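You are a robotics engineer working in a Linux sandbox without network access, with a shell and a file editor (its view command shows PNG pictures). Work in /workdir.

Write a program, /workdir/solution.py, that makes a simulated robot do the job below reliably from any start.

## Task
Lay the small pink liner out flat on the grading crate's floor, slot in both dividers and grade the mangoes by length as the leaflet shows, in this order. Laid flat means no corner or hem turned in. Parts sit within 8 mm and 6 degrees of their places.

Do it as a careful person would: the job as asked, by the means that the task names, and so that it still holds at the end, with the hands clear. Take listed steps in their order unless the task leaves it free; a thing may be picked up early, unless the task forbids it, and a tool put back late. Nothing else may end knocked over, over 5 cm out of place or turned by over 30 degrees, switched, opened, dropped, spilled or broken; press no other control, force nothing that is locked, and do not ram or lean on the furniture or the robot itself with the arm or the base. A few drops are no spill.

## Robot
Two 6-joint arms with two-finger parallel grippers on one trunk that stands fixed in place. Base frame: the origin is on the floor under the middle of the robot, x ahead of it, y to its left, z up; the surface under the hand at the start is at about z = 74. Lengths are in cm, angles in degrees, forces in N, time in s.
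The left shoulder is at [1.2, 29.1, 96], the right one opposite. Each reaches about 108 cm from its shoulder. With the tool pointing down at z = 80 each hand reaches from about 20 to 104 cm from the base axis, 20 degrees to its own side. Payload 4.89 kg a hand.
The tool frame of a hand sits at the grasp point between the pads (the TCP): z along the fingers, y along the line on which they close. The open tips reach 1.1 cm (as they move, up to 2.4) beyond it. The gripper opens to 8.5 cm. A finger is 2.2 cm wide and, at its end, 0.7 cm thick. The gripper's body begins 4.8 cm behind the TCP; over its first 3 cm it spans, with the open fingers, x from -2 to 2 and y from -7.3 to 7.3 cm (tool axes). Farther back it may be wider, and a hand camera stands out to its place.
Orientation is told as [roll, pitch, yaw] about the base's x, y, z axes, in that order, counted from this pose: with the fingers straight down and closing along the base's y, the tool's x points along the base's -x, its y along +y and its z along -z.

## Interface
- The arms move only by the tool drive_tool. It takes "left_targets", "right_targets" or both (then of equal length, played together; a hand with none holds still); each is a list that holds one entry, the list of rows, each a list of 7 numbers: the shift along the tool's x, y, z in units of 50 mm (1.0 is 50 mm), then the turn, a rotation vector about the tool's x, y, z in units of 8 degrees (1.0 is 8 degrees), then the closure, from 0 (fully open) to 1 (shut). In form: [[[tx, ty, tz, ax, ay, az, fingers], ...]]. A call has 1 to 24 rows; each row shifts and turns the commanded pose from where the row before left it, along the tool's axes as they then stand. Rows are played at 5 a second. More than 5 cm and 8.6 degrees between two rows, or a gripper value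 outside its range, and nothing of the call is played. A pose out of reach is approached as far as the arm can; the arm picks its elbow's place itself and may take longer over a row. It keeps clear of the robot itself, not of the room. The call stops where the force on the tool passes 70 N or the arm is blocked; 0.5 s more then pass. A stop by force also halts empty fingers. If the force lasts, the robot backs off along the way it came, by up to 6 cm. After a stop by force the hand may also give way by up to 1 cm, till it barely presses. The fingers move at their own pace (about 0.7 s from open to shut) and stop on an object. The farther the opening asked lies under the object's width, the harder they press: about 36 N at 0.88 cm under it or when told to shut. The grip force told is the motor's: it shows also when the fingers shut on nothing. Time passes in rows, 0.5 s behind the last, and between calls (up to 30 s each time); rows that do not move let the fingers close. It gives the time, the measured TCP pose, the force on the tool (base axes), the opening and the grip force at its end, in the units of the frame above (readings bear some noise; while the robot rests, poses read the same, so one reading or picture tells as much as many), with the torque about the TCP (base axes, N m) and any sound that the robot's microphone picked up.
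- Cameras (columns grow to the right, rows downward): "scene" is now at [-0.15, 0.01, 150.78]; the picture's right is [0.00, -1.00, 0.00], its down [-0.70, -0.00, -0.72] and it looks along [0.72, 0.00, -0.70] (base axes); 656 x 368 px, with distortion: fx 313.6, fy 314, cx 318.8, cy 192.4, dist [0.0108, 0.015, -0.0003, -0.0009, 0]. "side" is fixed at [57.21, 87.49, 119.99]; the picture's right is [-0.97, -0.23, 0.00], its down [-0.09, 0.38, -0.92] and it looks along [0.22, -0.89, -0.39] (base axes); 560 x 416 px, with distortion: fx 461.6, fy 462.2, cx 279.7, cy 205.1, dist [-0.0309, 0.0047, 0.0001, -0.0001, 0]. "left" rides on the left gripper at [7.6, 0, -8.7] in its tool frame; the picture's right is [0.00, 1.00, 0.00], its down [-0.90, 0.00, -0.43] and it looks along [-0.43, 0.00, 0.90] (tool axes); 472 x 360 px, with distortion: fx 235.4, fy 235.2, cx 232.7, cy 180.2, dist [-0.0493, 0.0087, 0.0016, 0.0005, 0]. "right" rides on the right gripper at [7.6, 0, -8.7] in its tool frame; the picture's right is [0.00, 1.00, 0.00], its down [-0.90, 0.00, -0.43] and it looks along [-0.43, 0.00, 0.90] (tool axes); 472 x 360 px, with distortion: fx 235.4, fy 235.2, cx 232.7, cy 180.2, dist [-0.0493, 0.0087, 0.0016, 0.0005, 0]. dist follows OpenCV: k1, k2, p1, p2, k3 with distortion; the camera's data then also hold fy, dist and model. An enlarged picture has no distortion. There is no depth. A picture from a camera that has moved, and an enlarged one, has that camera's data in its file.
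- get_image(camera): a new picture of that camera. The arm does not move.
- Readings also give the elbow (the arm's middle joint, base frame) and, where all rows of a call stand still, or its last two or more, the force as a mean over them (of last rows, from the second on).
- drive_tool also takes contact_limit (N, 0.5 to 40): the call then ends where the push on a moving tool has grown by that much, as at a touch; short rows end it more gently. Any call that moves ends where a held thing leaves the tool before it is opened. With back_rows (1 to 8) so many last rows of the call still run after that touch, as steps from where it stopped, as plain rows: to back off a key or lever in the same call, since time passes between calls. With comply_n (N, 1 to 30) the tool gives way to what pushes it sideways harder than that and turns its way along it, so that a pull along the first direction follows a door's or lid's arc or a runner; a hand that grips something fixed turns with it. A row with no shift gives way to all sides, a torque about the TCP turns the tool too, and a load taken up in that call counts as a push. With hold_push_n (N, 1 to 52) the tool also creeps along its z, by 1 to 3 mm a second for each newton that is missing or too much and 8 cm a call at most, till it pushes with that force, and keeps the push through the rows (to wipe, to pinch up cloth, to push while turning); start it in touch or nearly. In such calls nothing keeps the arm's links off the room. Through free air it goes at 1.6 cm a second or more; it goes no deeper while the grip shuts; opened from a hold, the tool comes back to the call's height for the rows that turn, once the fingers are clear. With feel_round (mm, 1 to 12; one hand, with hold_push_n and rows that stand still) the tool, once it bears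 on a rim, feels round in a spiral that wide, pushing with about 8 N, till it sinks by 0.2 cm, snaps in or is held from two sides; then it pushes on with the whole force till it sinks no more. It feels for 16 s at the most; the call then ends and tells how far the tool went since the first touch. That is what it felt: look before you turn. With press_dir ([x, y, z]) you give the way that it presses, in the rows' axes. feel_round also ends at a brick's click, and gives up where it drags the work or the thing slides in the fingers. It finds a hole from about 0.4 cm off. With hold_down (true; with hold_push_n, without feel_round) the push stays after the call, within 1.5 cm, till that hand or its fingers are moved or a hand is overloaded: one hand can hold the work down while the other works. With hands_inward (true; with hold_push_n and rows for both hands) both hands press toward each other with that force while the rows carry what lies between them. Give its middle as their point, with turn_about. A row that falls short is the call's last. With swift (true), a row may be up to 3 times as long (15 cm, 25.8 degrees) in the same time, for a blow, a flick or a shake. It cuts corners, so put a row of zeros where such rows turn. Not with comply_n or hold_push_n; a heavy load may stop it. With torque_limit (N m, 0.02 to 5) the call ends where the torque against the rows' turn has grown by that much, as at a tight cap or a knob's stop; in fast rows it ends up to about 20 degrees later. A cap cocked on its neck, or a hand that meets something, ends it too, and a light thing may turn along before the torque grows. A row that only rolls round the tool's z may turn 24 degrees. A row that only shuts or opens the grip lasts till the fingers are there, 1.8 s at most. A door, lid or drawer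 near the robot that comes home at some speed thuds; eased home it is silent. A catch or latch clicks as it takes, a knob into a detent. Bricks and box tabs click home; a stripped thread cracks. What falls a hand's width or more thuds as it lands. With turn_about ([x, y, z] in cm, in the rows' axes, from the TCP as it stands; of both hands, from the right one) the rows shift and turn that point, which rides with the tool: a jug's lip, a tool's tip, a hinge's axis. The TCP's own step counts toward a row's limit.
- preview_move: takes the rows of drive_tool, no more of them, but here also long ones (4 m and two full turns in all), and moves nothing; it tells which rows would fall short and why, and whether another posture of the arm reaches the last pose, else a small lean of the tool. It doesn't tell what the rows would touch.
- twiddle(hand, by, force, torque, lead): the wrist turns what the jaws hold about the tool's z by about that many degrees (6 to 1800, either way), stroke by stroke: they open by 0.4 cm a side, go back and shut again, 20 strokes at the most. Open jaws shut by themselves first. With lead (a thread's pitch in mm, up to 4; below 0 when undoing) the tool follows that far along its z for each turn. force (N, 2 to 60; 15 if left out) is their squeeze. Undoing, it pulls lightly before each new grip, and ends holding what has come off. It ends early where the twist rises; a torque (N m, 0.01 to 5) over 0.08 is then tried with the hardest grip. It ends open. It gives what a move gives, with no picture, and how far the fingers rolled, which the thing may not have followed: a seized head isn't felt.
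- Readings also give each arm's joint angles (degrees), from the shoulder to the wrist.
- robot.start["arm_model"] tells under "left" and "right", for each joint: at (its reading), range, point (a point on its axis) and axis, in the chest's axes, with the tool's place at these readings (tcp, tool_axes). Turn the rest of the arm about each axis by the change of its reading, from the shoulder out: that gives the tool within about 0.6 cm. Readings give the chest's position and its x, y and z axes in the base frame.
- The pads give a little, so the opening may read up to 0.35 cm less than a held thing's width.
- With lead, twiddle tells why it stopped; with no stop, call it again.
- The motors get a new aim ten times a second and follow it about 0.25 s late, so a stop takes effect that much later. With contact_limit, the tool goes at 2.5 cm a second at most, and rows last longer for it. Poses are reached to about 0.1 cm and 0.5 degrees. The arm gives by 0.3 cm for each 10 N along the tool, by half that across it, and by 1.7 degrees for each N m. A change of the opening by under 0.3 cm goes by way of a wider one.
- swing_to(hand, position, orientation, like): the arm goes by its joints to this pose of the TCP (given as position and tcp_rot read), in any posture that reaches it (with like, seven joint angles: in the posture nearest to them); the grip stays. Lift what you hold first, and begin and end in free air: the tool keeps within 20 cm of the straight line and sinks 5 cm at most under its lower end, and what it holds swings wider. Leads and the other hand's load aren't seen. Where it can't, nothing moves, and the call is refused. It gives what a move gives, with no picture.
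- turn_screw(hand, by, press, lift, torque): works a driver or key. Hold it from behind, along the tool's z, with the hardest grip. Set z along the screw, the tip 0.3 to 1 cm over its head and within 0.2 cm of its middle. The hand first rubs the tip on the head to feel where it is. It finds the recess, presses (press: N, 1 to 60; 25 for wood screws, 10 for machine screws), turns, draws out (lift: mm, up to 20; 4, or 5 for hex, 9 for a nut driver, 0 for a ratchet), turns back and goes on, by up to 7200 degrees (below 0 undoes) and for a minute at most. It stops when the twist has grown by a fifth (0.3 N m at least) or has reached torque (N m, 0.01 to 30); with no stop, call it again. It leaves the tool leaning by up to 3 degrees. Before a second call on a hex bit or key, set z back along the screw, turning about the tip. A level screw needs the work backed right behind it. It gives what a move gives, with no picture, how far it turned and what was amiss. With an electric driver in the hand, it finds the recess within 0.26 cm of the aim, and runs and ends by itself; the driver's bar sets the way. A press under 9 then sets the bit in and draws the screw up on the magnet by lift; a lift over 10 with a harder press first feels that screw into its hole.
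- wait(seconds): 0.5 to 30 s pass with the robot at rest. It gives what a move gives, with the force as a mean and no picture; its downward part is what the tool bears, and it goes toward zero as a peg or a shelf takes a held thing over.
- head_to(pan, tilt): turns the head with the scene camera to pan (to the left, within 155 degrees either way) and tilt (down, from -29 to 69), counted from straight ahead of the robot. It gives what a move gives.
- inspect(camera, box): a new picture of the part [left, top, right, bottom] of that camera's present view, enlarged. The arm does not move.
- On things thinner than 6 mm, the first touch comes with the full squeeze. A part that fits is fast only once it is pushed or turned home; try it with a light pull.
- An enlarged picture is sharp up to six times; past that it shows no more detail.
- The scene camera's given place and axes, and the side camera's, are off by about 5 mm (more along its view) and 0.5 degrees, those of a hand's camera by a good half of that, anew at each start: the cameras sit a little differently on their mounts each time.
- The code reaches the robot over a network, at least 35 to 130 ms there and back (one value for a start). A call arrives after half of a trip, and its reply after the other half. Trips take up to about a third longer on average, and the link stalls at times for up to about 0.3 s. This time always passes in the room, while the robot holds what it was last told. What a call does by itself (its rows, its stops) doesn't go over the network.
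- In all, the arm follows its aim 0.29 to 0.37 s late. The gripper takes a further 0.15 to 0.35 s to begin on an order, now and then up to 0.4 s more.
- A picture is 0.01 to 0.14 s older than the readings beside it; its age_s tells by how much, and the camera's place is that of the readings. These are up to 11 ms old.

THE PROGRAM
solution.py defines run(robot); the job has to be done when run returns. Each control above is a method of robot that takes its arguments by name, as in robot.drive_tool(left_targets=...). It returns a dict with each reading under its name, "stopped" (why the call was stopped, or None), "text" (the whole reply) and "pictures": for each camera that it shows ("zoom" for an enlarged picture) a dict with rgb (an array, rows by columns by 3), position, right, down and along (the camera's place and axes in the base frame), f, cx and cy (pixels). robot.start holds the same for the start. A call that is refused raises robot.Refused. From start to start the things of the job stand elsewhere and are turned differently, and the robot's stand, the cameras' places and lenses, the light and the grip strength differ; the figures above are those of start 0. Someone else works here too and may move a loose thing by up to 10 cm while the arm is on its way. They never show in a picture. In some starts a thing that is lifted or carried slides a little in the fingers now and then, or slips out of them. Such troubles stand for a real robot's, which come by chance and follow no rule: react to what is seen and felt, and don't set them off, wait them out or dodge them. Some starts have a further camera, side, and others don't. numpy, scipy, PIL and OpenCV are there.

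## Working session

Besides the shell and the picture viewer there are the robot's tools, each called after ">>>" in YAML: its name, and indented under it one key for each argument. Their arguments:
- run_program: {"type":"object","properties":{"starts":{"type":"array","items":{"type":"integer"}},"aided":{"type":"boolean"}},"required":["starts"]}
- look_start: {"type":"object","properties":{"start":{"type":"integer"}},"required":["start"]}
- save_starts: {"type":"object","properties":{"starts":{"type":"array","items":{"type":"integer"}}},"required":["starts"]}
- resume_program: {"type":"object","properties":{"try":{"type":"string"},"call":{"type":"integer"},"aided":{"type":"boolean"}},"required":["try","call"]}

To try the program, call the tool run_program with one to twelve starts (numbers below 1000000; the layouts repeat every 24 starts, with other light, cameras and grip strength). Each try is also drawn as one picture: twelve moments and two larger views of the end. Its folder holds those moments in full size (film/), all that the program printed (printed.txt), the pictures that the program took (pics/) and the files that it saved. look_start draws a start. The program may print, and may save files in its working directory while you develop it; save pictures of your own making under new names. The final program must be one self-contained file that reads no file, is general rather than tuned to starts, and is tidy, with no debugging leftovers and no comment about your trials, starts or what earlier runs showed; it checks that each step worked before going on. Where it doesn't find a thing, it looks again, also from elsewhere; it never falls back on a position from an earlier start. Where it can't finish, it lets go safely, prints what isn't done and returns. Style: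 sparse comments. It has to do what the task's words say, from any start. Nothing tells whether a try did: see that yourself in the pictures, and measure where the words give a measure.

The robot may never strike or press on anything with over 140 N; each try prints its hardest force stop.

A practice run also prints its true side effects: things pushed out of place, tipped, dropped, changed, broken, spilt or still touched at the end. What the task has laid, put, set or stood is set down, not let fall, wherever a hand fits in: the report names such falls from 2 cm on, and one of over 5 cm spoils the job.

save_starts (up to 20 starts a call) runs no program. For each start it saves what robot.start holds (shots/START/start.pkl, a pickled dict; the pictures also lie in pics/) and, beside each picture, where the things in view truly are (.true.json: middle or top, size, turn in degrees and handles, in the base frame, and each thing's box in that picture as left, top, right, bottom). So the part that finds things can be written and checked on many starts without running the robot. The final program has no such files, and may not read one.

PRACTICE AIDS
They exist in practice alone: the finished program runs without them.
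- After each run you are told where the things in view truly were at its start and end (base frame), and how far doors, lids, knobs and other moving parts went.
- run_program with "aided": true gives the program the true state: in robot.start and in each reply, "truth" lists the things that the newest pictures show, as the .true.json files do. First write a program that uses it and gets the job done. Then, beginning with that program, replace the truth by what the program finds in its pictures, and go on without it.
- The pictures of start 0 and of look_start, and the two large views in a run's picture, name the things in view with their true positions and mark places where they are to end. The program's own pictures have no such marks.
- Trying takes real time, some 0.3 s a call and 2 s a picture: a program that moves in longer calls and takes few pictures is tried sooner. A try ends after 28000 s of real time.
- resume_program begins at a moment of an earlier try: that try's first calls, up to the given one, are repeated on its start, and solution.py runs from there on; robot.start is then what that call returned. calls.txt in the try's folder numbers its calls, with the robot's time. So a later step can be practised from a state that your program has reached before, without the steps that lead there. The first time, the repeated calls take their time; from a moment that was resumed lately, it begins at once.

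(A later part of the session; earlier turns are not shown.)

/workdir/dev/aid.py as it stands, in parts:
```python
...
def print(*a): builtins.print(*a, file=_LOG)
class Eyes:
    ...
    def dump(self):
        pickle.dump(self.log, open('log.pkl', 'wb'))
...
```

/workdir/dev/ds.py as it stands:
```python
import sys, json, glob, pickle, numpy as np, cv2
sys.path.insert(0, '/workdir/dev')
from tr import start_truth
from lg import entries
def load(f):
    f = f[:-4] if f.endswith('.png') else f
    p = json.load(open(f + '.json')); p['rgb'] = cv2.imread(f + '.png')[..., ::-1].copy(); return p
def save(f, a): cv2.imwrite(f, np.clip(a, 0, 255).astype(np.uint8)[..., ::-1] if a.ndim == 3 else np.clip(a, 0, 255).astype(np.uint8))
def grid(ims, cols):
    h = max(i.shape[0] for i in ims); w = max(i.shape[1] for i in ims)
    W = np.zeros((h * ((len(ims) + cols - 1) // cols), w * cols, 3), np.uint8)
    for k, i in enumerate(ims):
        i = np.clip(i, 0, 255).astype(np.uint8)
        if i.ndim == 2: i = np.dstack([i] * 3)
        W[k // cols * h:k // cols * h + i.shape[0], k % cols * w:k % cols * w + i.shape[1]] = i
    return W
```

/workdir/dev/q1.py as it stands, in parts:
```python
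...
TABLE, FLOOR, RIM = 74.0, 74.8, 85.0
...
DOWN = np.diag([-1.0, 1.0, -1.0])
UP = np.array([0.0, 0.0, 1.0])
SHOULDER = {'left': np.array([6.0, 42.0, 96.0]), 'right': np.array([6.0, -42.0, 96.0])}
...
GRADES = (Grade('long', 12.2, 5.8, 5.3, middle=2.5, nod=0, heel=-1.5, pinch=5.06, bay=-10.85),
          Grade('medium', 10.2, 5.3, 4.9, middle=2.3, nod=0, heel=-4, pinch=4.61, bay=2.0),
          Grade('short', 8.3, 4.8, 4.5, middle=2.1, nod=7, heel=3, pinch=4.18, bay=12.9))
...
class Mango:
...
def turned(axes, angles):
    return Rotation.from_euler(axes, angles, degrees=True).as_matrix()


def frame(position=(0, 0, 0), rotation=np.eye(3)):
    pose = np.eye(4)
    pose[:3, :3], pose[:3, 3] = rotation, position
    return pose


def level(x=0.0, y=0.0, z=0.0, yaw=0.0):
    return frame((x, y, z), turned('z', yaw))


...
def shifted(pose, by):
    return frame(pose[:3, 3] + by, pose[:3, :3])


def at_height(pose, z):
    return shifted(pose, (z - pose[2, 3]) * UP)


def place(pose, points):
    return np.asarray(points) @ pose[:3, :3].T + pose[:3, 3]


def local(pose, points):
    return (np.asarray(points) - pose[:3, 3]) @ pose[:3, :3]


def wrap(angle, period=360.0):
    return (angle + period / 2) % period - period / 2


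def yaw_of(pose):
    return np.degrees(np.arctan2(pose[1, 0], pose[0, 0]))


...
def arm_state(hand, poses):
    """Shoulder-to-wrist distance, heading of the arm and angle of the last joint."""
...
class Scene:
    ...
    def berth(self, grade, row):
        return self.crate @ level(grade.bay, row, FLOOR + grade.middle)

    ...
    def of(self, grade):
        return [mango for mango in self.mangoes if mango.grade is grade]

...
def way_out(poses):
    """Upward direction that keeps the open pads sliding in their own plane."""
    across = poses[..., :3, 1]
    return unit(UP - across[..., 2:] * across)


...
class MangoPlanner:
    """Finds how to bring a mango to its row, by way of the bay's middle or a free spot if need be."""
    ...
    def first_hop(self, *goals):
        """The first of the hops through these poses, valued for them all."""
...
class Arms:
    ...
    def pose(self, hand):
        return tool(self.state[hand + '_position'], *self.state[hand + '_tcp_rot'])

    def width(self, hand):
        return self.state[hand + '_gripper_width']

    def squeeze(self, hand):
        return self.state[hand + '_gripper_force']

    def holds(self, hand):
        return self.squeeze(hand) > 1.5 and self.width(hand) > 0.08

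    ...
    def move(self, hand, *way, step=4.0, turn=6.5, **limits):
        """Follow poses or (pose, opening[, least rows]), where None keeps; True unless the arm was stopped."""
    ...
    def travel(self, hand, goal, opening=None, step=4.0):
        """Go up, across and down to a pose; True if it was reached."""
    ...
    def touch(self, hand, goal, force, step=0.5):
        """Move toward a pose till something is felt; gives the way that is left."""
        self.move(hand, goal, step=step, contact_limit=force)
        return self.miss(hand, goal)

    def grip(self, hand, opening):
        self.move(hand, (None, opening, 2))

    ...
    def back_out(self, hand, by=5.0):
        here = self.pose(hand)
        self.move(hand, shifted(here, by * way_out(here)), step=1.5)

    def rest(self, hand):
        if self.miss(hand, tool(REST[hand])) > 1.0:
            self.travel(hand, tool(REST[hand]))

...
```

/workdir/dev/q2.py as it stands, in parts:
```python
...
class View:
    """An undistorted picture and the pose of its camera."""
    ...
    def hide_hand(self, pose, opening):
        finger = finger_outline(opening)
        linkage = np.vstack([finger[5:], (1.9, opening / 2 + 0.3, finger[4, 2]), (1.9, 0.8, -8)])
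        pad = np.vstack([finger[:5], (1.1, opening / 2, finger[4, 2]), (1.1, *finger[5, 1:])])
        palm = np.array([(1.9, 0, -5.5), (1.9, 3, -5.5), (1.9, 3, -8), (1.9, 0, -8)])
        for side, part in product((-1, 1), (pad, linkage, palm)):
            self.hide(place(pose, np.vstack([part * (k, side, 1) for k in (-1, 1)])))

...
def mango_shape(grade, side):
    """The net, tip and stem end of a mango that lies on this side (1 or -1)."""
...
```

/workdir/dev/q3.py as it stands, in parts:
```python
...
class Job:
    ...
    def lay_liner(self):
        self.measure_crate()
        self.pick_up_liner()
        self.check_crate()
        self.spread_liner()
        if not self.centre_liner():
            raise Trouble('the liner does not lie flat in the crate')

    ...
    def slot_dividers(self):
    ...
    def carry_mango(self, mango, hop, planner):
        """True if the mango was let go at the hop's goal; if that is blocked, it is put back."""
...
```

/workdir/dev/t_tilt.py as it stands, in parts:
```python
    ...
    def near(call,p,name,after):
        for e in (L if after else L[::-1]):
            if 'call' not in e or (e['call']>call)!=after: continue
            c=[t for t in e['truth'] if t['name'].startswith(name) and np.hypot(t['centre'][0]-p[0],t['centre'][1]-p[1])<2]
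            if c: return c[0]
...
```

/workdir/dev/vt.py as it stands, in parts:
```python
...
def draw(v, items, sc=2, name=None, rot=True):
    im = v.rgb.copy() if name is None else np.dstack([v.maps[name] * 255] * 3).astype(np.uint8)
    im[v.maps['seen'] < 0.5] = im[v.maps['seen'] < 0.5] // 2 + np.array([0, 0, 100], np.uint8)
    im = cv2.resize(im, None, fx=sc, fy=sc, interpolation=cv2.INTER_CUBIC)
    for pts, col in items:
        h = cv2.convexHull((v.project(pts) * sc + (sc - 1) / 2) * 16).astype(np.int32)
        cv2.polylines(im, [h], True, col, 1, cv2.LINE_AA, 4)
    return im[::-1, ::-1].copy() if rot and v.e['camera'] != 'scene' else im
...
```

>>> run_program:
  starts: [200,207]
  aided: true

```text
start 200: the program ran to its end; ended at 1024 s after 710 calls; force stops 0; side effects: none; picture: runs/049_start200/film.png
truly, at the start (base frame, cm): small pink liner middle [80.0, 30.5, 74.1], its own corners [[63.9, 19.5, 74.0], [96.9, 20.7, 74.0], [96.1, 41.5, 74.0], [63.1, 40.4, 74.0]], 100% lying open; grading crate's floor top [79.0, -13.0, 74.8], turned -90.0 degrees; crate divider middle [81.1, 16.8, 79.1], turned -5.0 degrees; crate divider middle [80.8, 13.2, 79.1], turned -5.0 degrees; long netted mango middle [68.9, -40.2, 76.5], turned 4.0 degrees; long netted mango middle [94.1, -49.7, 76.5], turned -179.0 degrees; long netted mango middle [80.4, -60.4, 76.5], turned -1.0 degrees; medium netted mango middle [84.7, -39.1, 76.3], turned -173.0 degrees; medium netted mango middle [67.5, -49.1, 76.3], turned 7.0 degrees; medium netted mango middle [94.9, -62.1, 76.3], turned 28.0 degrees; short netted mango middle [96.3, -41.1, 76.1], turned -5.0 degrees; short netted mango middle [81.0, -51.5, 76.1], turned -167.0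 degrees; short netted mango middle [67.0, -58.7, 76.1], turned 167.0 degrees; grading crate middle [79.0, -13.0, 79.5], turned -90.0 degrees; divider holder middle [80.9, 15.0, 75.1], turned -5.0 degrees
truly, at the end (base frame, cm): small pink liner middle [80.0, 30.5, 74.1], its own corners [[63.9, 19.5, 74.0], [96.9, 20.7, 74.0], [96.1, 41.5, 74.0], [63.1, 40.4, 74.0]], 100% lying open; grading crate's floor top [79.0, -13.0, 74.8], turned -90.0 degrees; crate divider middle [81.1, 16.8, 79.1], turned -5.0 degrees; crate divider middle [80.8, 13.2, 79.1], turned -5.0 degrees; long netted mango middle [69.0, -40.2, 76.5], turned 1.0 degrees; long netted mango middle [94.1, -49.7, 76.5], turned -179.0 degrees; long netted mango middle [80.7, -60.5, 76.5], turned 3.0 degrees; medium netted mango middle [84.9, -39.3, 76.3], turned -170.0 degrees; medium netted mango middle [67.1, -48.9, 76.3], turned 9.0 degrees; medium netted mango middle [94.9, -62.1, 76.3], turned 28.0 degrees; short netted mango middle [96.3, -41.1, 76.1], turned -5.0 degrees; short netted mango middle [80.9, -51.6, 76.1], turned -169.0 degrees; short netted mango middle [67.1, -58.8, 76.1], turned 167.0 degrees

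start 207: the program ran to its end; ended at 826 s after 574 calls; force stops 0; side effects: none; picture: runs/049_start207/film.png
truly, at the start (base frame, cm): small pink liner middle [80.0, 40.5, 74.1], its own corners [[63.9, 29.5, 74.0], [96.9, 30.6, 74.0], [96.1, 51.5, 74.0], [63.2, 50.4, 74.0]], 100% lying open; grading crate's floor top [79.0, -3.0, 74.8], turned -90.0 degrees; crate divider middle [87.9, 25.7, 79.1], turned -8.0 degrees; crate divider middle [87.4, 22.2, 79.1], turned -8.0 degrees; long netted mango middle [67.8, -28.4, 76.5], turned 4.0 degrees; long netted mango middle [93.8, -39.2, 76.5], turned 178.0 degrees; long netted mango middle [80.9, -52.2, 76.5], turned -4.0 degrees; medium netted mango middle [81.8, -29.2, 76.3], turned 164.0 degrees; medium netted mango middle [68.6, -37.1, 76.3], turned -9.0 degrees; medium netted mango middle [95.7, -49.1, 76.3], turned -18.0 degrees; short netted mango middle [98.2, -28.4, 76.1], turned 2.0 degrees; short netted mango middle [81.6, -39.6, 76.1], turned -180.0 degrees; short netted mango middle [66.9, -47.0, 76.1], turned 168.0 degrees; grading crate middle [79.0, -3.0, 79.5], turned -90.0 degrees
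truly, at the end (base frame, cm): small pink liner middle [80.0, 40.5, 74.1], its own corners [[63.9, 29.5, 74.0], [96.9, 30.6, 74.0], [96.1, 51.5, 74.0], [63.2, 50.4, 74.0]], 100% lying open; grading crate's floor top [79.0, -3.0, 74.8], turned -90.0 degrees; crate divider middle [87.9, 25.7, 79.1], turned -8.0 degrees; crate divider middle [87.4, 22.2, 79.1], turned -8.0 degrees; long netted mango middle [67.8, -28.4, 76.5], turned 4.0 degrees; long netted mango middle [93.8, -39.2, 76.5], turned 178.0 degrees; long netted mango middle [81.6, -51.7, 76.5], turned -4.0 degrees; medium netted mango middle [82.2, -29.3, 76.3], turned 164.0 degrees; medium netted mango middle [68.7, -37.4, 76.3], turned -9.0 degrees; medium netted mango middle [95.7, -49.1, 76.3], turned -18.0 degrees; short netted mango middle [98.2, -28.4, 76.1], turned 2.0 degrees; short netted mango middle [81.4, -39.8, 76.1], turned -179.0 degrees; short netted mango middle [66.8, -47.0, 76.1], turned 167.0 degrees
```

```bash
cd /workdir; cat runs/049_start*/log.txt | sort -k1,1 -s | sed 's/  */ /g'; cat > dev/t_roll2.py <<'E'
import sys; sys.path.insert(0,'dev')
from vt import *
D=sum((pickle.load(open(f,'rb')) for f in sorted(glob.glob('runs/049_*/data.pkl'))),[])
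def mk(s,mount):
    v=View(s['pic'],mount); v.hide_hand(s['tool'],s['width']); p=s['pic']
    v.rgb=cv2.undistort(np.ascontiguousarray(p['rgb']),v.lens,np.array(p.get('dist',[0]*5),float)); v.e=dict(camera='scene'); return v
G={g.name:g for g in GRADES}
if __name__=='__main__':
    ims=[]
    for d in D[1:40:7]:
        for k in ('before','after'):
            s=d[k]; v=mk(s,d['mount']); P=at_height(level(*s['centre'],s['yaw']),d['home'][2,3])
            ims.append(draw(v,[(place(P,p),(255,0,0)) for _,p,_ in mango_shape(G[d['grade']],1)],1))
    save('dev/m.png',grid(ims,4))
E
python3 dev/t_roll2.py
```

```text
long [ 0. 12. -0.] u 0.27 off -0.34 tilt 6 5 held -0.6 -5.2 end 6
long [30. 0. -0.] u -0.26 off 0.23 tilt 6 6 held -0.4 -6.2 end 6
long [ 6. -8. 180.] u -0.10 off -0.01 tilt 6 6 held 0.4 -5.9 end 6
long [ 6. 0. -0.] u -0.28 off 0.28 tilt 6 6 held -0.5 -5.9 end 6
long [-12. 12. 0.] u -0.23 off 0.18 tilt 6 5 held -0.6 -5.3 end 6
long [ 0. -8. 180.] u 0.20 off 0.14 tilt 6 6 held 0.4 -5.7 end 6
long [-24. 4. -0.] u -0.29 off 0.36 tilt 6 6 held 0.5 -5.9 end 6
long [-12. -4. -0.] u 0.03 off -0.06 tilt 6 6 held -0.4 -6.0 end 6
long [ 12. -12. 180.] u -0.29 off -0.28 tilt 6 6 held -0.0 -6.3 end 6
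long [ 0. 0. -0.] u -0.15 off 0.16 tilt 6 6 held -0.0 -6.2 end 6
long [ 30. 0. 180.] u 0.28 off 0.38 tilt 6 6 held 0.1 -9.7 end 6
long [ -6. -8. 180.] u 0.21 off 0.14 tilt 6 6 held 0.6 -5.5 end 6
long [18. 8. 0.] u -0.15 off 0.14 tilt 6 6 held 1.2 -5.6 end 6
long [-12. 0. 180.] u -0.18 off -0.11 tilt 6 6 held 0.1 -5.6 end 6
long [-18. 8. -0.] u -0.03 off 0.06 tilt 6 6 held 1.1 -5.6 end 6
long [-18. -8. 0.] u -0.14 off 0.12 tilt 6 5 held -2.0 -7.8 end 6
long [-30. 0. -0.] u -0.16 off 0.16 tilt 6 6 held -0.5 -5.8 end 6
long [ 6. 0. -0.] u -0.11 off 0.15 tilt 6 6 held 0.6 -5.4 end 6
long [-24. -12. 180.] u 0.21 off 0.14 tilt 6 6 held 0.7 -5.7 end 6
long [-6. -8. -0.] u 0.23 off 0.05 tilt 6 6 held -0.6 -4.4 end 6
long [ 0. 4. -0.] u 0.18 off -0.16 tilt 6 6 held 0.5 -5.5 end 6
long [ 30. 0. 180.] u -0.01 off -0.07 tilt 6 6 held 0.6 -6.0 end 6
long [-12. 4. 180.] u -0.26 off 0.03 tilt 6 6 held 0.7 -5.4 end 6
long [ 6. 8. 180.] u -0.10 off 0.06 tilt 6 6 held 0.4 -5.9 end 6
long [-18. 0. -0.] u -0.03 off -0.11 tilt 6 6 held 0.4 -6.0 end 6
long [ 18. 8. 180.] u -0.30 off -0.30 tilt 6 6 held -0.7 -6.0 end 6
long [ -6. -4. 180.] u 0.03 off -0.16 tilt 6 6 held 0.4 -5.9 end 6
medium [ -6. 12. 180.] u -0.01 off 0.02 tilt 6 6 held -0.1 -6.0 end 6
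medium [ 0. 0. 180.] u 0.17 off 0.22 tilt 6 6 held 0.4 -5.8 end 6
medium [-12. 12. 180.] u -0.12 off -0.22 tilt 6 6 held -0.6 -6.0 end 6
medium [12. -4. -0.] u 0.30 off -0.18 tilt 6 6 held -0.7 -6.1 end 6
medium [ -6. 12. 180.] u -0.21 off -0.26 tilt 6 6 held -0.1 -5.7 end 6
medium [-18. 8. -0.] u 0.01 off 0.07 tilt 6 6 held -0.5 -6.0 end 6
medium [ 12. -12. 0.] u -0.25 off 0.32 tilt 6 6 held -0.2 -5.8 end 6
medium [-30. -8. -0.] u 0.11 off -0.16 tilt 6 6 held -0.1 -6.5 end 6
medium [-12. -16. -0.] u -0.05 off -0.04 tilt 6 6 held 0.7 -6.0 end 6
medium [ 12. 4. 180.] u 0.29 off 0.26 tilt 6 6 held -0.1 -6.4 end 6
medium [-18. 12. 180.] u 0.19 off 0.14 tilt 6 6 held 0.5 -5.9 end 6
medium [-12. 4. -0.] u 0.12 off -0.05 tilt 6 6 held 0.6 -5.8 end 6
medium [ 6. -20. 0.] u -0.12 off 0.24 tilt 6 5 held 2.1 -5.1 end 6
medium [-6. -4. -0.] u 0.11 off -0.16 tilt 6 6 held -0.6 -5.9 end 6
medium [-30. 8. 180.] u -0.20 off -0.17 tilt 6 6 held -4.6 -6.2 end 6
medium [ 0. 8. 180.] u -0.22 off -0.26 tilt 6 6 held -0.2 -6.4 end 6
medium [ 6. -20. 0.] u -0.20 off 0.30 tilt 6 6 held 1.7 -5.4 end 6
medium [-30. 0. -0.] u 0.10 off -0.03 tilt 6 6 held 0.2 -6.3 end 6
medium [ 0. 20. 180.] u 0.21 off 0.03 tilt 6 6 held 0.2 -6.1 end 6
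medium [ 0. 16. -0.] u -0.13 off 0.50 tilt 16 16 held -15.8 -1.6 end 6
medium [ 6. 20. 180.] u -0.08 off -0.22 tilt 6 5 held 2.2 -5.2 end 6
medium [30. 0. -0.] u -0.05 off 0.14 tilt 6 6 held 0.7 -5.9 end 6
medium [ 12. 8. 180.] u -0.02 off 0.01 tilt 6 6 held 0.8 -5.9 end 6
medium [ 0. 4. -0.] u -0.29 off 0.16 tilt 6 6 held 0.6 -6.1 end 6
medium [ -6. -12. -0.] u 0.10 off -0.16 tilt 6 6 held -0.6 -5.9 end 6
medium [-24. 4. -0.] u 0.20 off -0.31 tilt 6 6 held -0.3 -6.2 end 6
medium [ -6. 20. 180.] u -0.12 off -0.15 tilt 6 5 held 2.9 -5.6 end 6
medium [ -6. -20. 180.] u 0.07 off 0.06 tilt 6 5 held -1.5 -5.6 end 6
medium [ 24. 4. 180.] u 0.07 off 0.11 tilt 6 6 held -3.0 -10.1 end 6
medium [12. 8. 0.] u -0.26 off 0.06 tilt 6 6 held 1.0 -5.8 end 6
medium [ 18. 8. 180.] u -0.24 off -0.28 tilt 6 6 held 0.1 -6.3 end 6
medium [ 6. -8. -0.] u 0.15 off -0.38 tilt 6 6 held -0.2 -6.3 end 6
medium [ -6. 16. 180.] u 0.22 off 0.03 tilt 6 6 held -1.1 -6.5 end 6
medium [ 6. -4. -0.] u 0.26 off -0.16 tilt 6 6 held -1.5 -5.3 end 6
medium [ 0. 16. 180.] u 0.19 off -0.11 tilt 6 6 held 0.6 -6.0 end 6
medium [-12. 0. -0.] u 0.09 off -0.22 tilt 6 6 held -0.1 -6.4 end 6
short [12. 0. -0.] u 0.14 off -0.22 tilt 16 16 held 15.9 -1.9 end 16
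short [30. 0. -0.] u -0.26 off 0.32 tilt 16 16 held 15.9 -1.1 end 16
short [ -6. 4. 180.] u 0.24 off 0.20 tilt 16 16 held 15.9 -1.2 end 16
short [ 18. 4. 180.] u 0.07 off 0.00 tilt 16 15 held 15.4 -1.0 end 16
short [-18. 0. 180.] u 0.29 off 0.32 tilt 16 16 held 15.9 -1.3 end 16
short [ 0. 0. -0.] u 0.16 off -0.13 tilt 16 16 held 15.9 -1.4 end 16
short [ 0. -16. 180.] u -0.06 off 0.25 tilt 16 16 held 15.2 -0.2 end 16
short [ 0. 12. 180.] u 0.27 off 0.33 tilt 16 16 held 16.0 -1.8 end 16
short [ -6. -8. 180.] u 0.18 off 0.29 tilt 16 15 held 15.5 -1.2 end 16
short [ 6. 0. 180.] u -0.27 off -0.32 tilt 16 15 held 15.1 -2.0 end 16
short [-12. -12. -0.] u -0.14 off 0.17 tilt 16 16 held 15.9 -1.5 end 16
short [ 12. 8. 180.] u -0.27 off -0.25 tilt 16 15 held 15.0 -0.2 end 16
```

View /workdir/dev/m.png

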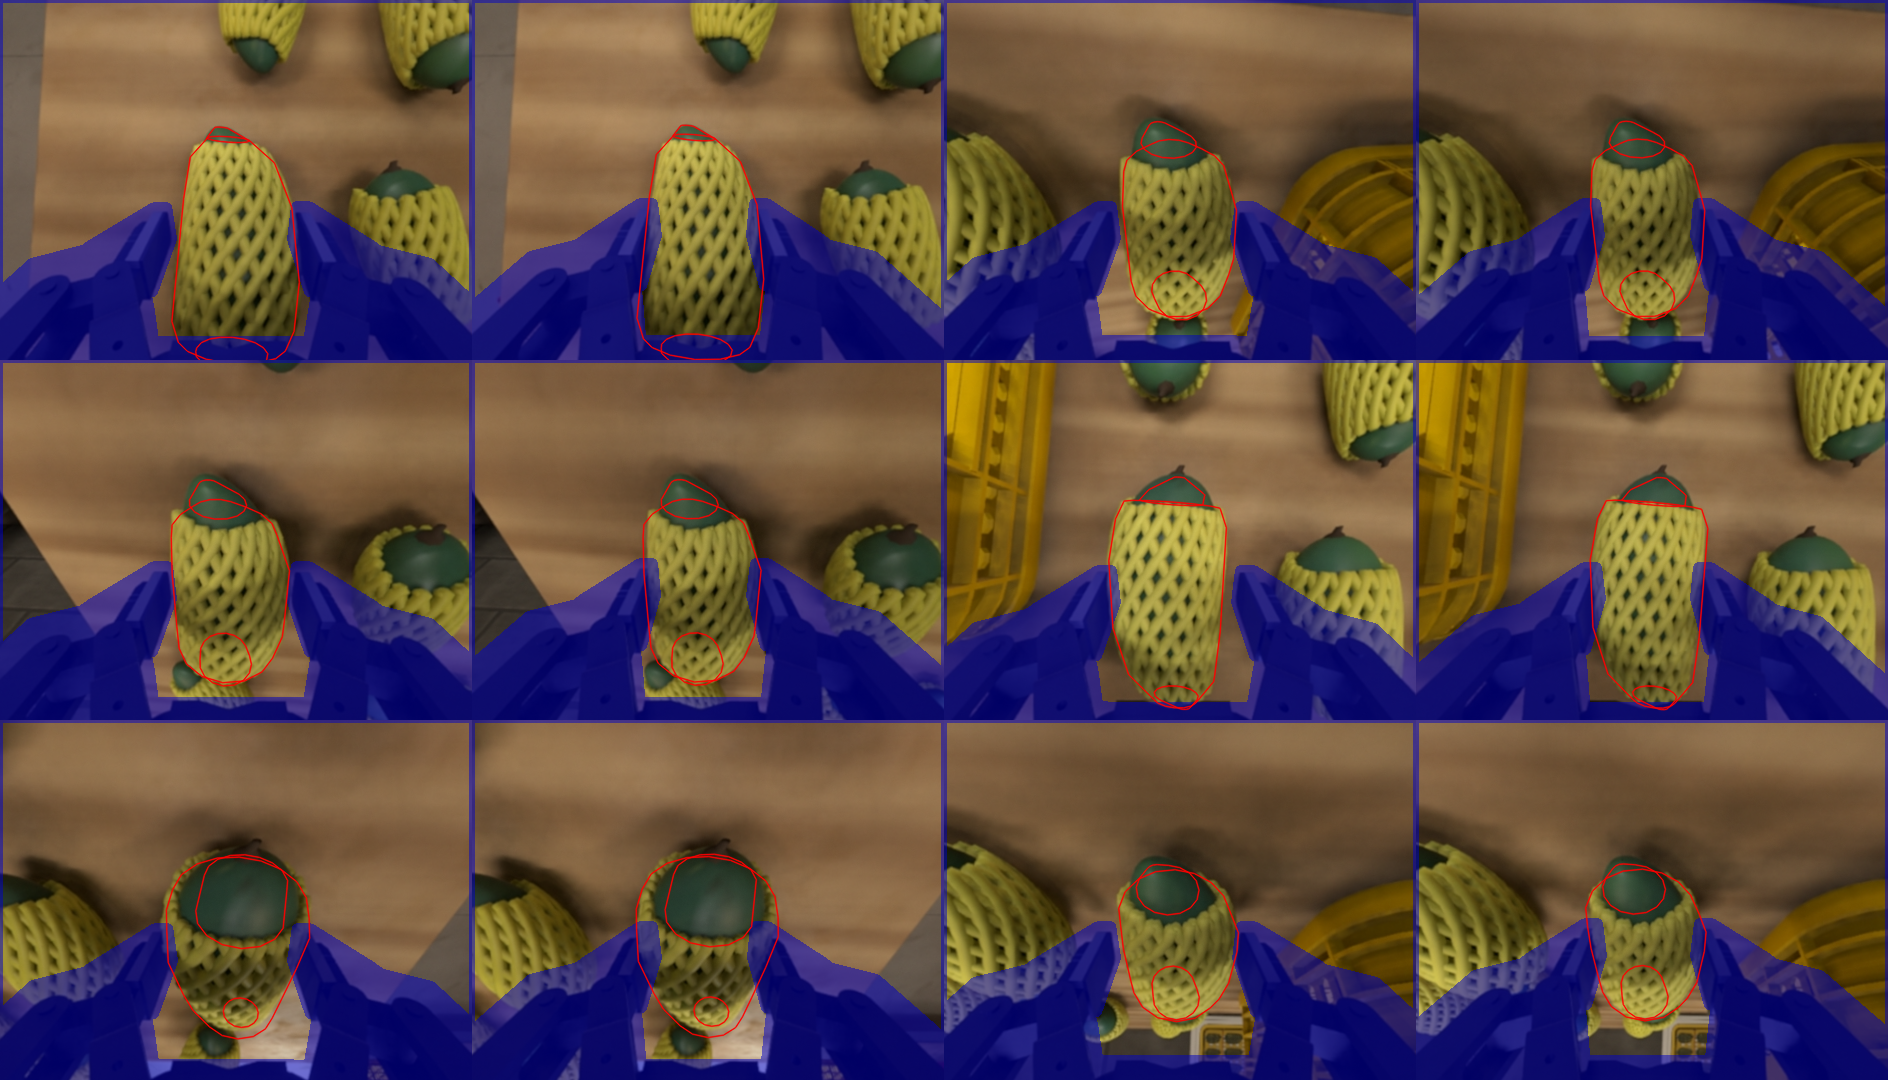

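```bash
cd /workdir; for a in 200:108 200:151 201:132 203:157 203:219 207:125 208:190 208:219 211:181; do s=${a%:*}; c=${a#*:}; echo $s $(grep -A7 "call $c\$" runs/046_start$s/log.txt | grep -E "CARRY|touch [ts]" | head -3 | cut -c7-120 | sed 's/  */ /g'); done
cat > dev/x6.py <<'E'


def run(robot):
    a = Arms(robot); h = max(SHOULDER, key=a.squeeze); GR = {g.name[:3]: g for g in GRADES}
    def see(tag):
        T = [t for t in robot.get_image(camera=h)['truth'] if 'mango' in t['name']]
        t = min(T, key=lambda t: np.linalg.norm(np.array(t['centre']) - a.pose(h)[:3, 3]))
        print(tag, t['centre'], t['yaw'], 'tilt', t['tilt'], t['foot_top_z'], a.state[h + '_position'], a.state[h + '_force'], a.width(h), a.squeeze(h)); return t
    t = see('held'); g = GR[t['name'][:3]]
    a.grip(h, g.width + 0.5); see('open'); a.back_out(h); see('out')
E
cat dev/q1.py dev/x6.py > solution.py
```

```text
200 CARRY long (94.22 -49.70 76.5 -178.8) -> (71.66 -2.09 77.3 -90.3) right -0.45 [ 0. 20. 180.] call 108 c112 p28 touch take_mango left 0.07 F [0.1, -0.7, -0.2] c117 p28 touch set_down left 0.34 F [0.2, 0.3, -0.4]
200 CARRY long (69.06 -40.13 76.5 2.8) -> (79.26 -2.13 77.3 -90.3) right -0.40 [ 0. 4. -0.] call 151 c154 p36 touch take_mango left 0.16 F [0.2, -0.5, 0.6] c159 p36 touch set_down left 0.13 F [0.0, -0.8, 2.5]
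201 CARRY long (85.71 -50.33 76.5 2.5) -> (79.80 7.78 77.3 -90.0) right -0.95 [ 0. 4. -0.] call 132 c136 p32 touch take_mango left 0.12 F [-0.2, -0.3, -1.0] c142 p32 touch set_down left 0.17 F [-0.4, -2.0, 3.9]
203 CARRY long (74.75 -34.09 76.5 4.5) -> (86.03 -55.38 76.5 -55.5) right -1.01 [24. 16. -0.] call 157 c161 p34 touch take_mango left 0.11 F [0.1, 0.0, 1.1] c166 p34 touch set_down left 0.25 F [0.7, 0.5, -0.3]
203 CARRY medium (71.13 -41.95 76.3 -3.0) -> (91.73 -9.91 77.1 -90.2) right -0.70 [ 0. 20. -0.] call 219 c222 p45 touch take_mango left 0.17 F [0.1, 0.0, -0.7] c228 p45 touch set_down left 0.17 F [0.8, -1.2, 1.1]
207 CARRY long (93.78 -39.16 76.5 178.9) -> (87.46 7.91 77.3 -90.3) right -0.46 [ 0. -24. 180.] call 125 c130 p29 touch take_mango left 0.17 F [0.1, 1.0, 0.1] c136 p29 touch set_down left 0.29 F [0.0, 0.3, 0.9]
208 CARRY medium (83.78 -28.61 76.3 173.6) -> (78.12 3.37 77.1 -179.3) right -0.42 [ 0. 16. 180.] call 190 c194 p42 touch take_mango left 0.17 F [0.0, -0.4, -0.5] c199 p42 touch set_down left 0.05 F [-0.7, 0.0, 1.2]
208 CARRY medium (68.00 -38.31 76.3 -3.4) -> (78.30 -11.83 77.1 -179.3) right -0.58 [ 0. 24. -0.] call 219 c222 p47 touch take_mango left 0.35 F [-0.4, -0.1, 0.7] c228 p47 touch set_down left 0.10 F [-0.7, 0.6, 0.3]
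211 CARRY medium (69.01 -48.35 76.3 -5.7) -> (86.70 -15.04 77.1 -90.1) right -0.56 [ 0. 24. -0.] call 181 c185 p42 touch take_mango left 0.13 F [-0.9, 0.4, 0.0] c190 p42 touch set_down left 0.27 F [0.2, 0.4, 3.7]
```

>>> resume_program:
  try: "046_start200"
  call: 117
  aided: true

```text
start 200: the program ran to its end; ended at 280 s after 5 calls; force stops 0; side effects: none; picture: runs/050_start200/film.png
truly, at the start (base frame, cm): small pink liner middle [80.0, 30.5, 74.1], its own corners [[63.9, 19.5, 74.0], [96.9, 20.7, 74.0], [96.1, 41.5, 74.0], [63.1, 40.4, 74.0]], 100% lying open; grading crate's floor top [79.0, -13.0, 74.8], turned -90.0 degrees; crate divider middle [81.1, 16.8, 79.1], turned -5.0 degrees; crate divider middle [80.8, 13.2, 79.1], turned -5.0 degrees; long netted mango middle [68.9, -40.2, 76.5], turned 4.0 degrees; long netted mango middle [94.1, -49.7, 76.5], turned -179.0 degrees; long netted mango middle [80.4, -60.4, 76.5], turned -1.0 degrees; medium netted mango middle [84.7, -39.1, 76.3], turned -173.0 degrees; medium netted mango middle [67.5, -49.1, 76.3], turned 7.0 degrees; medium netted mango middle [94.9, -62.1, 76.3], turned 28.0 degrees; short netted mango middle [96.3, -41.1, 76.1], turned -5.0 degrees; short netted mango middle [81.0, -51.5, 76.1], turned -167.0 degrees; short netted mango middle [67.0, -58.7, 76.1], turned 167.0 degrees; grading crate middle [79.0, -13.0, 79.5], turned -90.0 degrees; divider holder middle [80.9, 15.0, 75.1], turned -5.0 degrees
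truly, at the end (base frame, cm): small pink liner middle [79.1, -13.0, 74.9], its own corners [[68.8, 3.6, 75.1], [68.5, -29.4, 74.8], [89.5, -29.5, 74.8], [89.6, 3.4, 76.0]], 100% lying open; grading crate's floor top [79.0, -13.0, 74.8], turned -90.0 degrees; crate divider middle [79.1, -9.1, 79.5], turned 0.0 degrees; crate divider middle [78.9, -20.8, 79.5], turned 0.0 degrees; long netted mango middle [68.9, -40.2, 76.5], turned 4.0 degrees; long netted mango middle [71.1, -2.6, 77.3], turned -90.0 degrees; long netted mango middle [80.4, -60.4, 76.5], turned -1.0 degrees; medium netted mango middle [84.7, -39.1, 76.3], turned -173.0 degrees; medium netted mango middle [67.5, -49.1, 76.3], turned 7.0 degrees; medium netted mango middle [94.9, -62.1, 76.3], turned 28.0 degrees; short netted mango middle [96.3, -41.1, 76.1], turned -5.0 degrees; short netted mango middle [81.0, -51.5, 76.1], turned -167.0 degrees; short netted mango middle [67.0, -58.7, 76.1], turned 167.0 degrees; grading crate middle [79.0, -13.0, 79.5], turned -90.0 degrees; divider holder middle [80.9, 15.0, 75.1], turned -5.0 degrees; grading leaflet middle [114.4, -16.6, 87.3], turned -94.0 degrees
held [71.4, -2.5, 77.3] -90.0 tilt 8 [74.0, 80.7] [72.16, -2.04, 79.01] [-0.7, -0.1, -1.5] 5.28 8.2
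open [71.1, -2.6, 77.3] -90.0 tilt 17 [73.8, 80.9] [72.16, -2.04, 79.03] [0.2, -0.3, -0.1] 6.33 0.0
out [71.1, -2.6, 77.3] -90.0 tilt 17 [73.8, 80.9] [73.93, -2.03, 83.7] [-0.7, 0.9, -0.5] 6.33 0.1
```

>>> resume_program:
  try: "046_start200"
  call: 159
  aided: true

```text
start 200: the program ran to its end; ended at 385 s after 5 calls; force stops 0; side effects: none; picture: runs/051_start200/film.png
truly, at the start (base frame, cm): small pink liner middle [80.0, 30.5, 74.1], its own corners [[63.9, 19.5, 74.0], [96.9, 20.7, 74.0], [96.1, 41.5, 74.0], [63.1, 40.4, 74.0]], 100% lying open; grading crate's floor top [79.0, -13.0, 74.8], turned -90.0 degrees; crate divider middle [81.1, 16.8, 79.1], turned -5.0 degrees; crate divider middle [80.8, 13.2, 79.1], turned -5.0 degrees; long netted mango middle [68.9, -40.2, 76.5], turned 4.0 degrees; long netted mango middle [94.1, -49.7, 76.5], turned -179.0 degrees; long netted mango middle [80.4, -60.4, 76.5], turned -1.0 degrees; medium netted mango middle [84.7, -39.1, 76.3], turned -173.0 degrees; medium netted mango middle [67.5, -49.1, 76.3], turned 7.0 degrees; medium netted mango middle [94.9, -62.1, 76.3], turned 28.0 degrees; short netted mango middle [96.3, -41.1, 76.1], turned -5.0 degrees; short netted mango middle [81.0, -51.5, 76.1], turned -167.0 degrees; short netted mango middle [67.0, -58.7, 76.1], turned 167.0 degrees; grading crate middle [79.0, -13.0, 79.5], turned -90.0 degrees; divider holder middle [80.9, 15.0, 75.1], turned -5.0 degrees
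truly, at the end (base frame, cm): small pink liner middle [79.3, -13.0, 74.9], its own corners [[69.1, 3.7, 74.8], [68.6, -29.3, 74.8], [89.6, -29.6, 74.8], [89.9, 3.4, 75.0]], 100% lying open; grading crate's floor top [79.0, -13.0, 74.8], turned -90.0 degrees; crate divider middle [79.2, -9.1, 79.5], turned 0.0 degrees; crate divider middle [79.0, -20.8, 79.5], turned 0.0 degrees; long netted mango middle [78.7, -2.3, 77.3], turned -90.0 degrees; long netted mango middle [71.7, -1.8, 77.4], turned -91.0 degrees; long netted mango middle [86.6, -1.9, 77.3], turned -90.0 degrees; medium netted mango middle [84.7, -39.1, 76.3], turned -173.0 degrees; medium netted mango middle [67.5, -49.1, 76.3], turned 7.0 degrees; medium netted mango middle [94.9, -62.1, 76.3], turned 28.0 degrees; short netted mango middle [96.3, -41.1, 76.1], turned -5.0 degrees; short netted mango middle [81.0, -51.5, 76.1], turned -167.0 degrees; short netted mango middle [67.0, -58.7, 76.1], turned 167.0 degrees; grading crate middle [79.0, -13.0, 79.5], turned -90.0 degrees; divider holder middle [80.9, 15.0, 75.1], turned -5.0 degrees; grading leaflet middle [114.4, -16.6, 87.3], turned -94.0 degrees
held [79.3, -2.1, 77.3] -90.0 tilt 6 [74.0, 80.6] [79.22, -2.07, 78.66] [-1.1, -0.7, 1.5] 5.4 9.2
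open [79.0, -2.2, 77.3] -90.0 tilt 8 [74.0, 80.7] [79.22, -2.08, 78.56] [-0.9, 0.4, -0.5] 6.29 0.1
out [78.7, -2.3, 77.3] -90.0 tilt 15 [73.9, 80.8] [79.03, -2.09, 83.61] [0.7, -0.4, -0.1] 6.29 0.0
```

>>> resume_program:
  try: "046_start201"
  call: 142
  aided: true

```text
start 201: the program ran to its end; ended at 340 s after 5 calls; force stops 0; side effects: none; picture: runs/052_start201/film.png
truly, at the start (base frame, cm): small pink liner middle [85.0, 40.5, 74.1], its own corners [[68.9, 29.5, 74.0], [101.9, 30.6, 74.0], [101.1, 51.5, 74.0], [68.2, 50.4, 74.0]], 100% lying open; grading crate's floor top [84.0, -3.0, 74.8], turned -90.0 degrees; crate divider middle [88.6, 26.7, 79.1], turned 7.0 degrees; crate divider middle [89.1, 23.1, 79.1], turned 7.0 degrees; long netted mango middle [74.8, -29.4, 76.5], turned -13.0 degrees; long netted mango middle [98.0, -39.0, 76.5], turned -176.0 degrees; long netted mango middle [85.8, -50.3, 76.5], turned 3.0 degrees; medium netted mango middle [88.9, -29.8, 76.3], turned 175.0 degrees; medium netted mango middle [73.7, -38.8, 76.3], turned 0.0 degrees; medium netted mango middle [105.9, -48.8, 76.3], turned -24.0 degrees; short netted mango middle [104.6, -30.8, 76.1], turned -6.0 degrees; short netted mango middle [85.0, -38.8, 76.1], turned -176.0 degrees; short netted mango middle [72.2, -50.3, 76.1], turned -178.0 degrees
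truly, at the end (base frame, cm): small pink liner middle [84.0, -3.1, 74.9], its own corners [[73.6, 13.4, 74.8], [73.5, -19.6, 74.8], [94.5, -19.6, 74.8], [94.4, 13.4, 75.2]], 100% lying open; grading crate's floor top [84.0, -3.0, 74.8], turned -90.0 degrees; crate divider middle [84.0, 0.8, 79.5], turned 0.0 degrees; crate divider middle [83.9, -10.9, 79.5], turned 0.0 degrees; long netted mango middle [74.8, -29.4, 76.5], turned -13.0 degrees; long netted mango middle [91.4, 7.9, 77.3], turned -90.0 degrees; long netted mango middle [79.5, 7.5, 77.3], turned -91.0 degrees; medium netted mango middle [88.9, -29.8, 76.3], turned 175.0 degrees; medium netted mango middle [73.7, -38.8, 76.3], turned 0.0 degrees; medium netted mango middle [105.9, -48.8, 76.3], turned -24.0 degrees; short netted mango middle [85.0, -38.8, 76.1], turned -176.0 degrees; short netted mango middle [72.2, -50.3, 76.1], turned -178.0 degrees; grading crate middle [84.0, -3.0, 79.5], turned -90.0 degrees; divider holder middle [88.9, 24.8, 75.1], turned 8.0 degrees; grading leaflet middle [117.7, -2.7, 87.3], turned -84.0 degrees
held [79.8, 7.7, 77.3] -91.0 tilt 6 [74.0, 80.6] [79.78, 7.78, 78.01] [-0.4, -0.9, 2.8] 5.34 12.6
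open [79.5, 7.5, 77.3] -91.0 tilt 9 [73.9, 80.7] [79.77, 7.77, 78.03] [0.0, 1.0, 0.1] 6.3 0.1
out [79.5, 7.5, 77.3] -91.0 tilt 9 [73.9, 80.7] [79.54, 7.78, 82.81] [-0.2, -0.4, -0.3] 6.3 0.0
```

>>> resume_program:
  try: "046_start211"
  call: 190
  aided: true

```text
start 211: the program ran to its end; ended at 461 s after 5 calls; force stops 0; side effects: none; picture: runs/053_start211/film.png
truly, at the start (base frame, cm): small pink liner middle [80.0, 30.5, 74.1], its own corners [[63.9, 19.5, 74.0], [96.9, 20.6, 74.0], [96.1, 41.5, 74.0], [63.2, 40.4, 74.0]], 100% lying open; grading crate's floor top [79.0, -13.0, 74.8], turned -90.0 degrees; crate divider middle [74.5, 17.0, 79.1], turned -3.0 degrees; crate divider middle [74.3, 13.4, 79.1], turned -3.0 degrees; long netted mango middle [69.7, -40.2, 76.5], turned 2.0 degrees; long netted mango middle [94.5, -49.4, 76.5], turned 176.0 degrees; long netted mango middle [80.1, -59.7, 76.5], turned 2.0 degrees; medium netted mango middle [84.4, -38.9, 76.3], turned -174.0 degrees; medium netted mango middle [69.1, -48.4, 76.3], turned -6.0 degrees; medium netted mango middle [97.1, -58.9, 76.3], turned 22.0 degrees; short netted mango middle [102.4, -39.4, 76.1], turned -5.0 degrees; short netted mango middle [81.1, -50.6, 76.1], turned 173.0 degrees; short netted mango middle [67.3, -59.5, 76.1], turned 178.0 degrees; divider holder middle [74.4, 15.2, 75.1], turned -3.0 degrees; grading crate middle [79.0, -13.0, 79.5], turned -90.0 degrees
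truly, at the end (base frame, cm): small pink liner middle [78.9, -13.2, 74.9], its own corners [[68.3, 3.3, 74.8], [68.5, -29.8, 74.8], [89.5, -29.6, 74.8], [89.1, 3.4, 74.8]], 100% lying open; grading crate's floor top [79.0, -13.1, 74.8], turned -90.0 degrees; crate divider middle [78.8, -9.3, 79.5], turned 0.0 degrees; crate divider middle [79.1, -21.0, 79.5], turned 0.0 degrees; long netted mango middle [79.1, -2.3, 77.3], turned -90.0 degrees; long netted mango middle [86.8, -2.3, 77.3], turned -91.0 degrees; long netted mango middle [71.5, -2.1, 77.3], turned -91.0 degrees; medium netted mango middle [71.5, -15.3, 77.1], turned -90.0 degrees; medium netted mango middle [86.1, -15.2, 77.1], turned -89.0 degrees; medium netted mango middle [97.1, -58.9, 76.3], turned 22.0 degrees; short netted mango middle [102.4, -39.4, 76.1], turned -5.0 degrees; short netted mango middle [81.1, -50.6, 76.1], turned 173.0 degrees; short netted mango middle [67.3, -59.5, 76.1], turned 178.0 degrees; grading crate middle [79.0, -13.1, 79.5], turned -90.0 degrees; grading leaflet middle [114.0, -9.9, 87.3], turned -81.0 degrees; divider holder middle [74.4, 15.2, 75.1], turned -3.0 degrees
held [86.8, -15.1, 77.1] -90.0 tilt 7 [74.0, 80.2] [86.24, -15.1, 78.66] [1.6, 0.3, 3.5] 4.83 12.5
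open [86.5, -15.1, 77.1] -89.0 tilt 7 [73.9, 80.3] [86.25, -15.09, 78.67] [0.3, 0.8, -0.1] 5.77 0.1
out [86.1, -15.2, 77.1] -89.0 tilt 12 [73.9, 80.3] [84.48, -15.12, 83.1] [-0.2, 1.1, -0.4] 5.77 0.1
```

```bash
cd /workdir; cat > dev/x7.py <<'E'


def run(robot):
    import pickle
    job = Job(robot); a = job.arms; log = open('log.txt', 'w', buffering=1); h = 'right'; sc = job.scene; D = []
    job.lay_liner(); job.slot_dividers(); a.rest('left'); a.rest('right')
    TT = robot.get_image(camera='scene')['truth']; GR = {g.name[:3]: g for g in GRADES}
    sc.mangoes = [Mango(GR[t['name'][:3]], level(*t['centre'], t['yaw'])) for t in TT if 'mango' in t['name']]
    rng = np.random.default_rng(int(robot.start['left_position'][0] * 100) + SEED)
    def see(near):
        T = [t for t in robot.get_image(camera=h)['truth'] if 'mango' in t['name']]
        return min(T, key=lambda t: np.linalg.norm(np.array(t['centre']) - near[:3, 3]))
    MangoPlanner.landing = lambda s, p: p
    for gr in GRADES[:2]:
        m = max(sc.of(gr), key=lambda m: MangoPlanner(sc, m).first_hop(sc.berth(gr, 0.1)).value); pl = MangoPlanner(sc, m)
        hop = pl.first_hop(sc.berth(gr, 0.1)); job.carry_mango(m, hop, pl); a.rest('left')
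        a.travel(h, at_height(m.pose, 88) @ frame(rotation=DOWN)); t = see(m.pose); side = 1
        for n in range(N):
            m.pose = level(*t['centre'][:2], FLOOR + gr.middle, t['yaw']); bad = t['tilt'] > 8
            for _ in range(20):
                goal = sc.berth(gr, 0.1 if bad else rng.choice((-7.5, 7.7, 0.1, -4, 4)))
                gaps = np.minimum(pl.gaps(h, m.pose), pl.gaps(h, goal))
                ok = np.flatnonzero((gaps > 0.25) & (pl.costs < 0.2) & (np.abs(arm_state(h, m.pose @ pl.grasps)[2]) < 150))
                if len(ok): break
            else: print('stuck', file=log); break
            ok = ok[np.abs(pl.grasps[ok, 0, 2]) < 0.25] if (np.abs(pl.grasps[ok, 0, 2]) < 0.25).any() else ok
            same = ok[np.sign(pl.grasps[ok, 0, 0]) == np.sign((m.pose[:3, :3].T @ a.pose(h)[:3, :3])[0, 0])]
            G = pl.grasps[rng.choice(same if len(same) and n % 12 else ok)]; taking = m.pose @ level(*rng.normal(0, 0.1, 2), 0, rng.normal(0, 1)) @ G
            o = OPTIONS(rng)
            if bad: o.update(roll=-15 * side, pitch=-2, dz=-0.1)
            if abs(a.pose(h)[:3, 0] @ taking[:3, 0] - 1) > 0.3: a.travel(h, shifted(taking, 9 * way_out(taking)), gr.width + 0.5)
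            a.move(h, (shifted(taking, 6 * way_out(taking)), gr.width + 0.5), step=3); a.move(h, (taking, None, 4), step=1.5); a.grip(h, gr.pinch)
            if not a.holds(h): print('lost', file=log); break
            L = goal @ frame(rotation=turned('xy', (o['roll'], o['pitch']))) @ G
            a.move(h, shifted(taking, 3 * UP), shifted(L, 4 * UP), (shifted(L, 2 * UP), None, 3), step=2.5)
            left = a.touch(h, shifted(L, o['dz'] * UP), 5, step=o['step']); F = a.state[h + '_force']; stop = bool(a.state['stopped']); at = a.pose(h)
            a.grip(h, gr.width + o['open']); a.move(h, (None, None, o['wait']), shifted(at, 5 * way_out(at)), (None, None, 3), step=o['out']); t = see(goal)
            d = local(goal, t['centre']); side = 1 if d[1] < 0.05 else -1
            row = dict(o, grade=gr.name, bad=bad, tilt=t['tilt'], d=d, dyaw=wrap(t['yaw'] - yaw_of(goal)), left=left, F=F, stop=stop, G=G, miss=local(L @ np.linalg.inv(G), (at @ np.linalg.inv(G))[:3, 3]), row=local(sc.crate, goal[:3, 3])[1])
            D.append(row); pickle.dump(D, open('data.pkl', 'wb')); print(gr.name, bad, o, t['tilt'], d.round(1), file=log)
        a.back_out(h, 8)
SEED, N = 0, 45
def OPTIONS(rng): return dict(roll=float(rng.choice((-3, 0, 3))), pitch=float(rng.choice((-2, 1, 4))), dz=float(rng.choice((0.15, -0.1, -0.35))), open=float(rng.choice((0.2, 0.5))), wait=1, out=1.5, step=0.5)
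E
cat dev/q1.py dev/q2.py dev/q3.py dev/x7.py > solution.py
```

```text
(no output)
```

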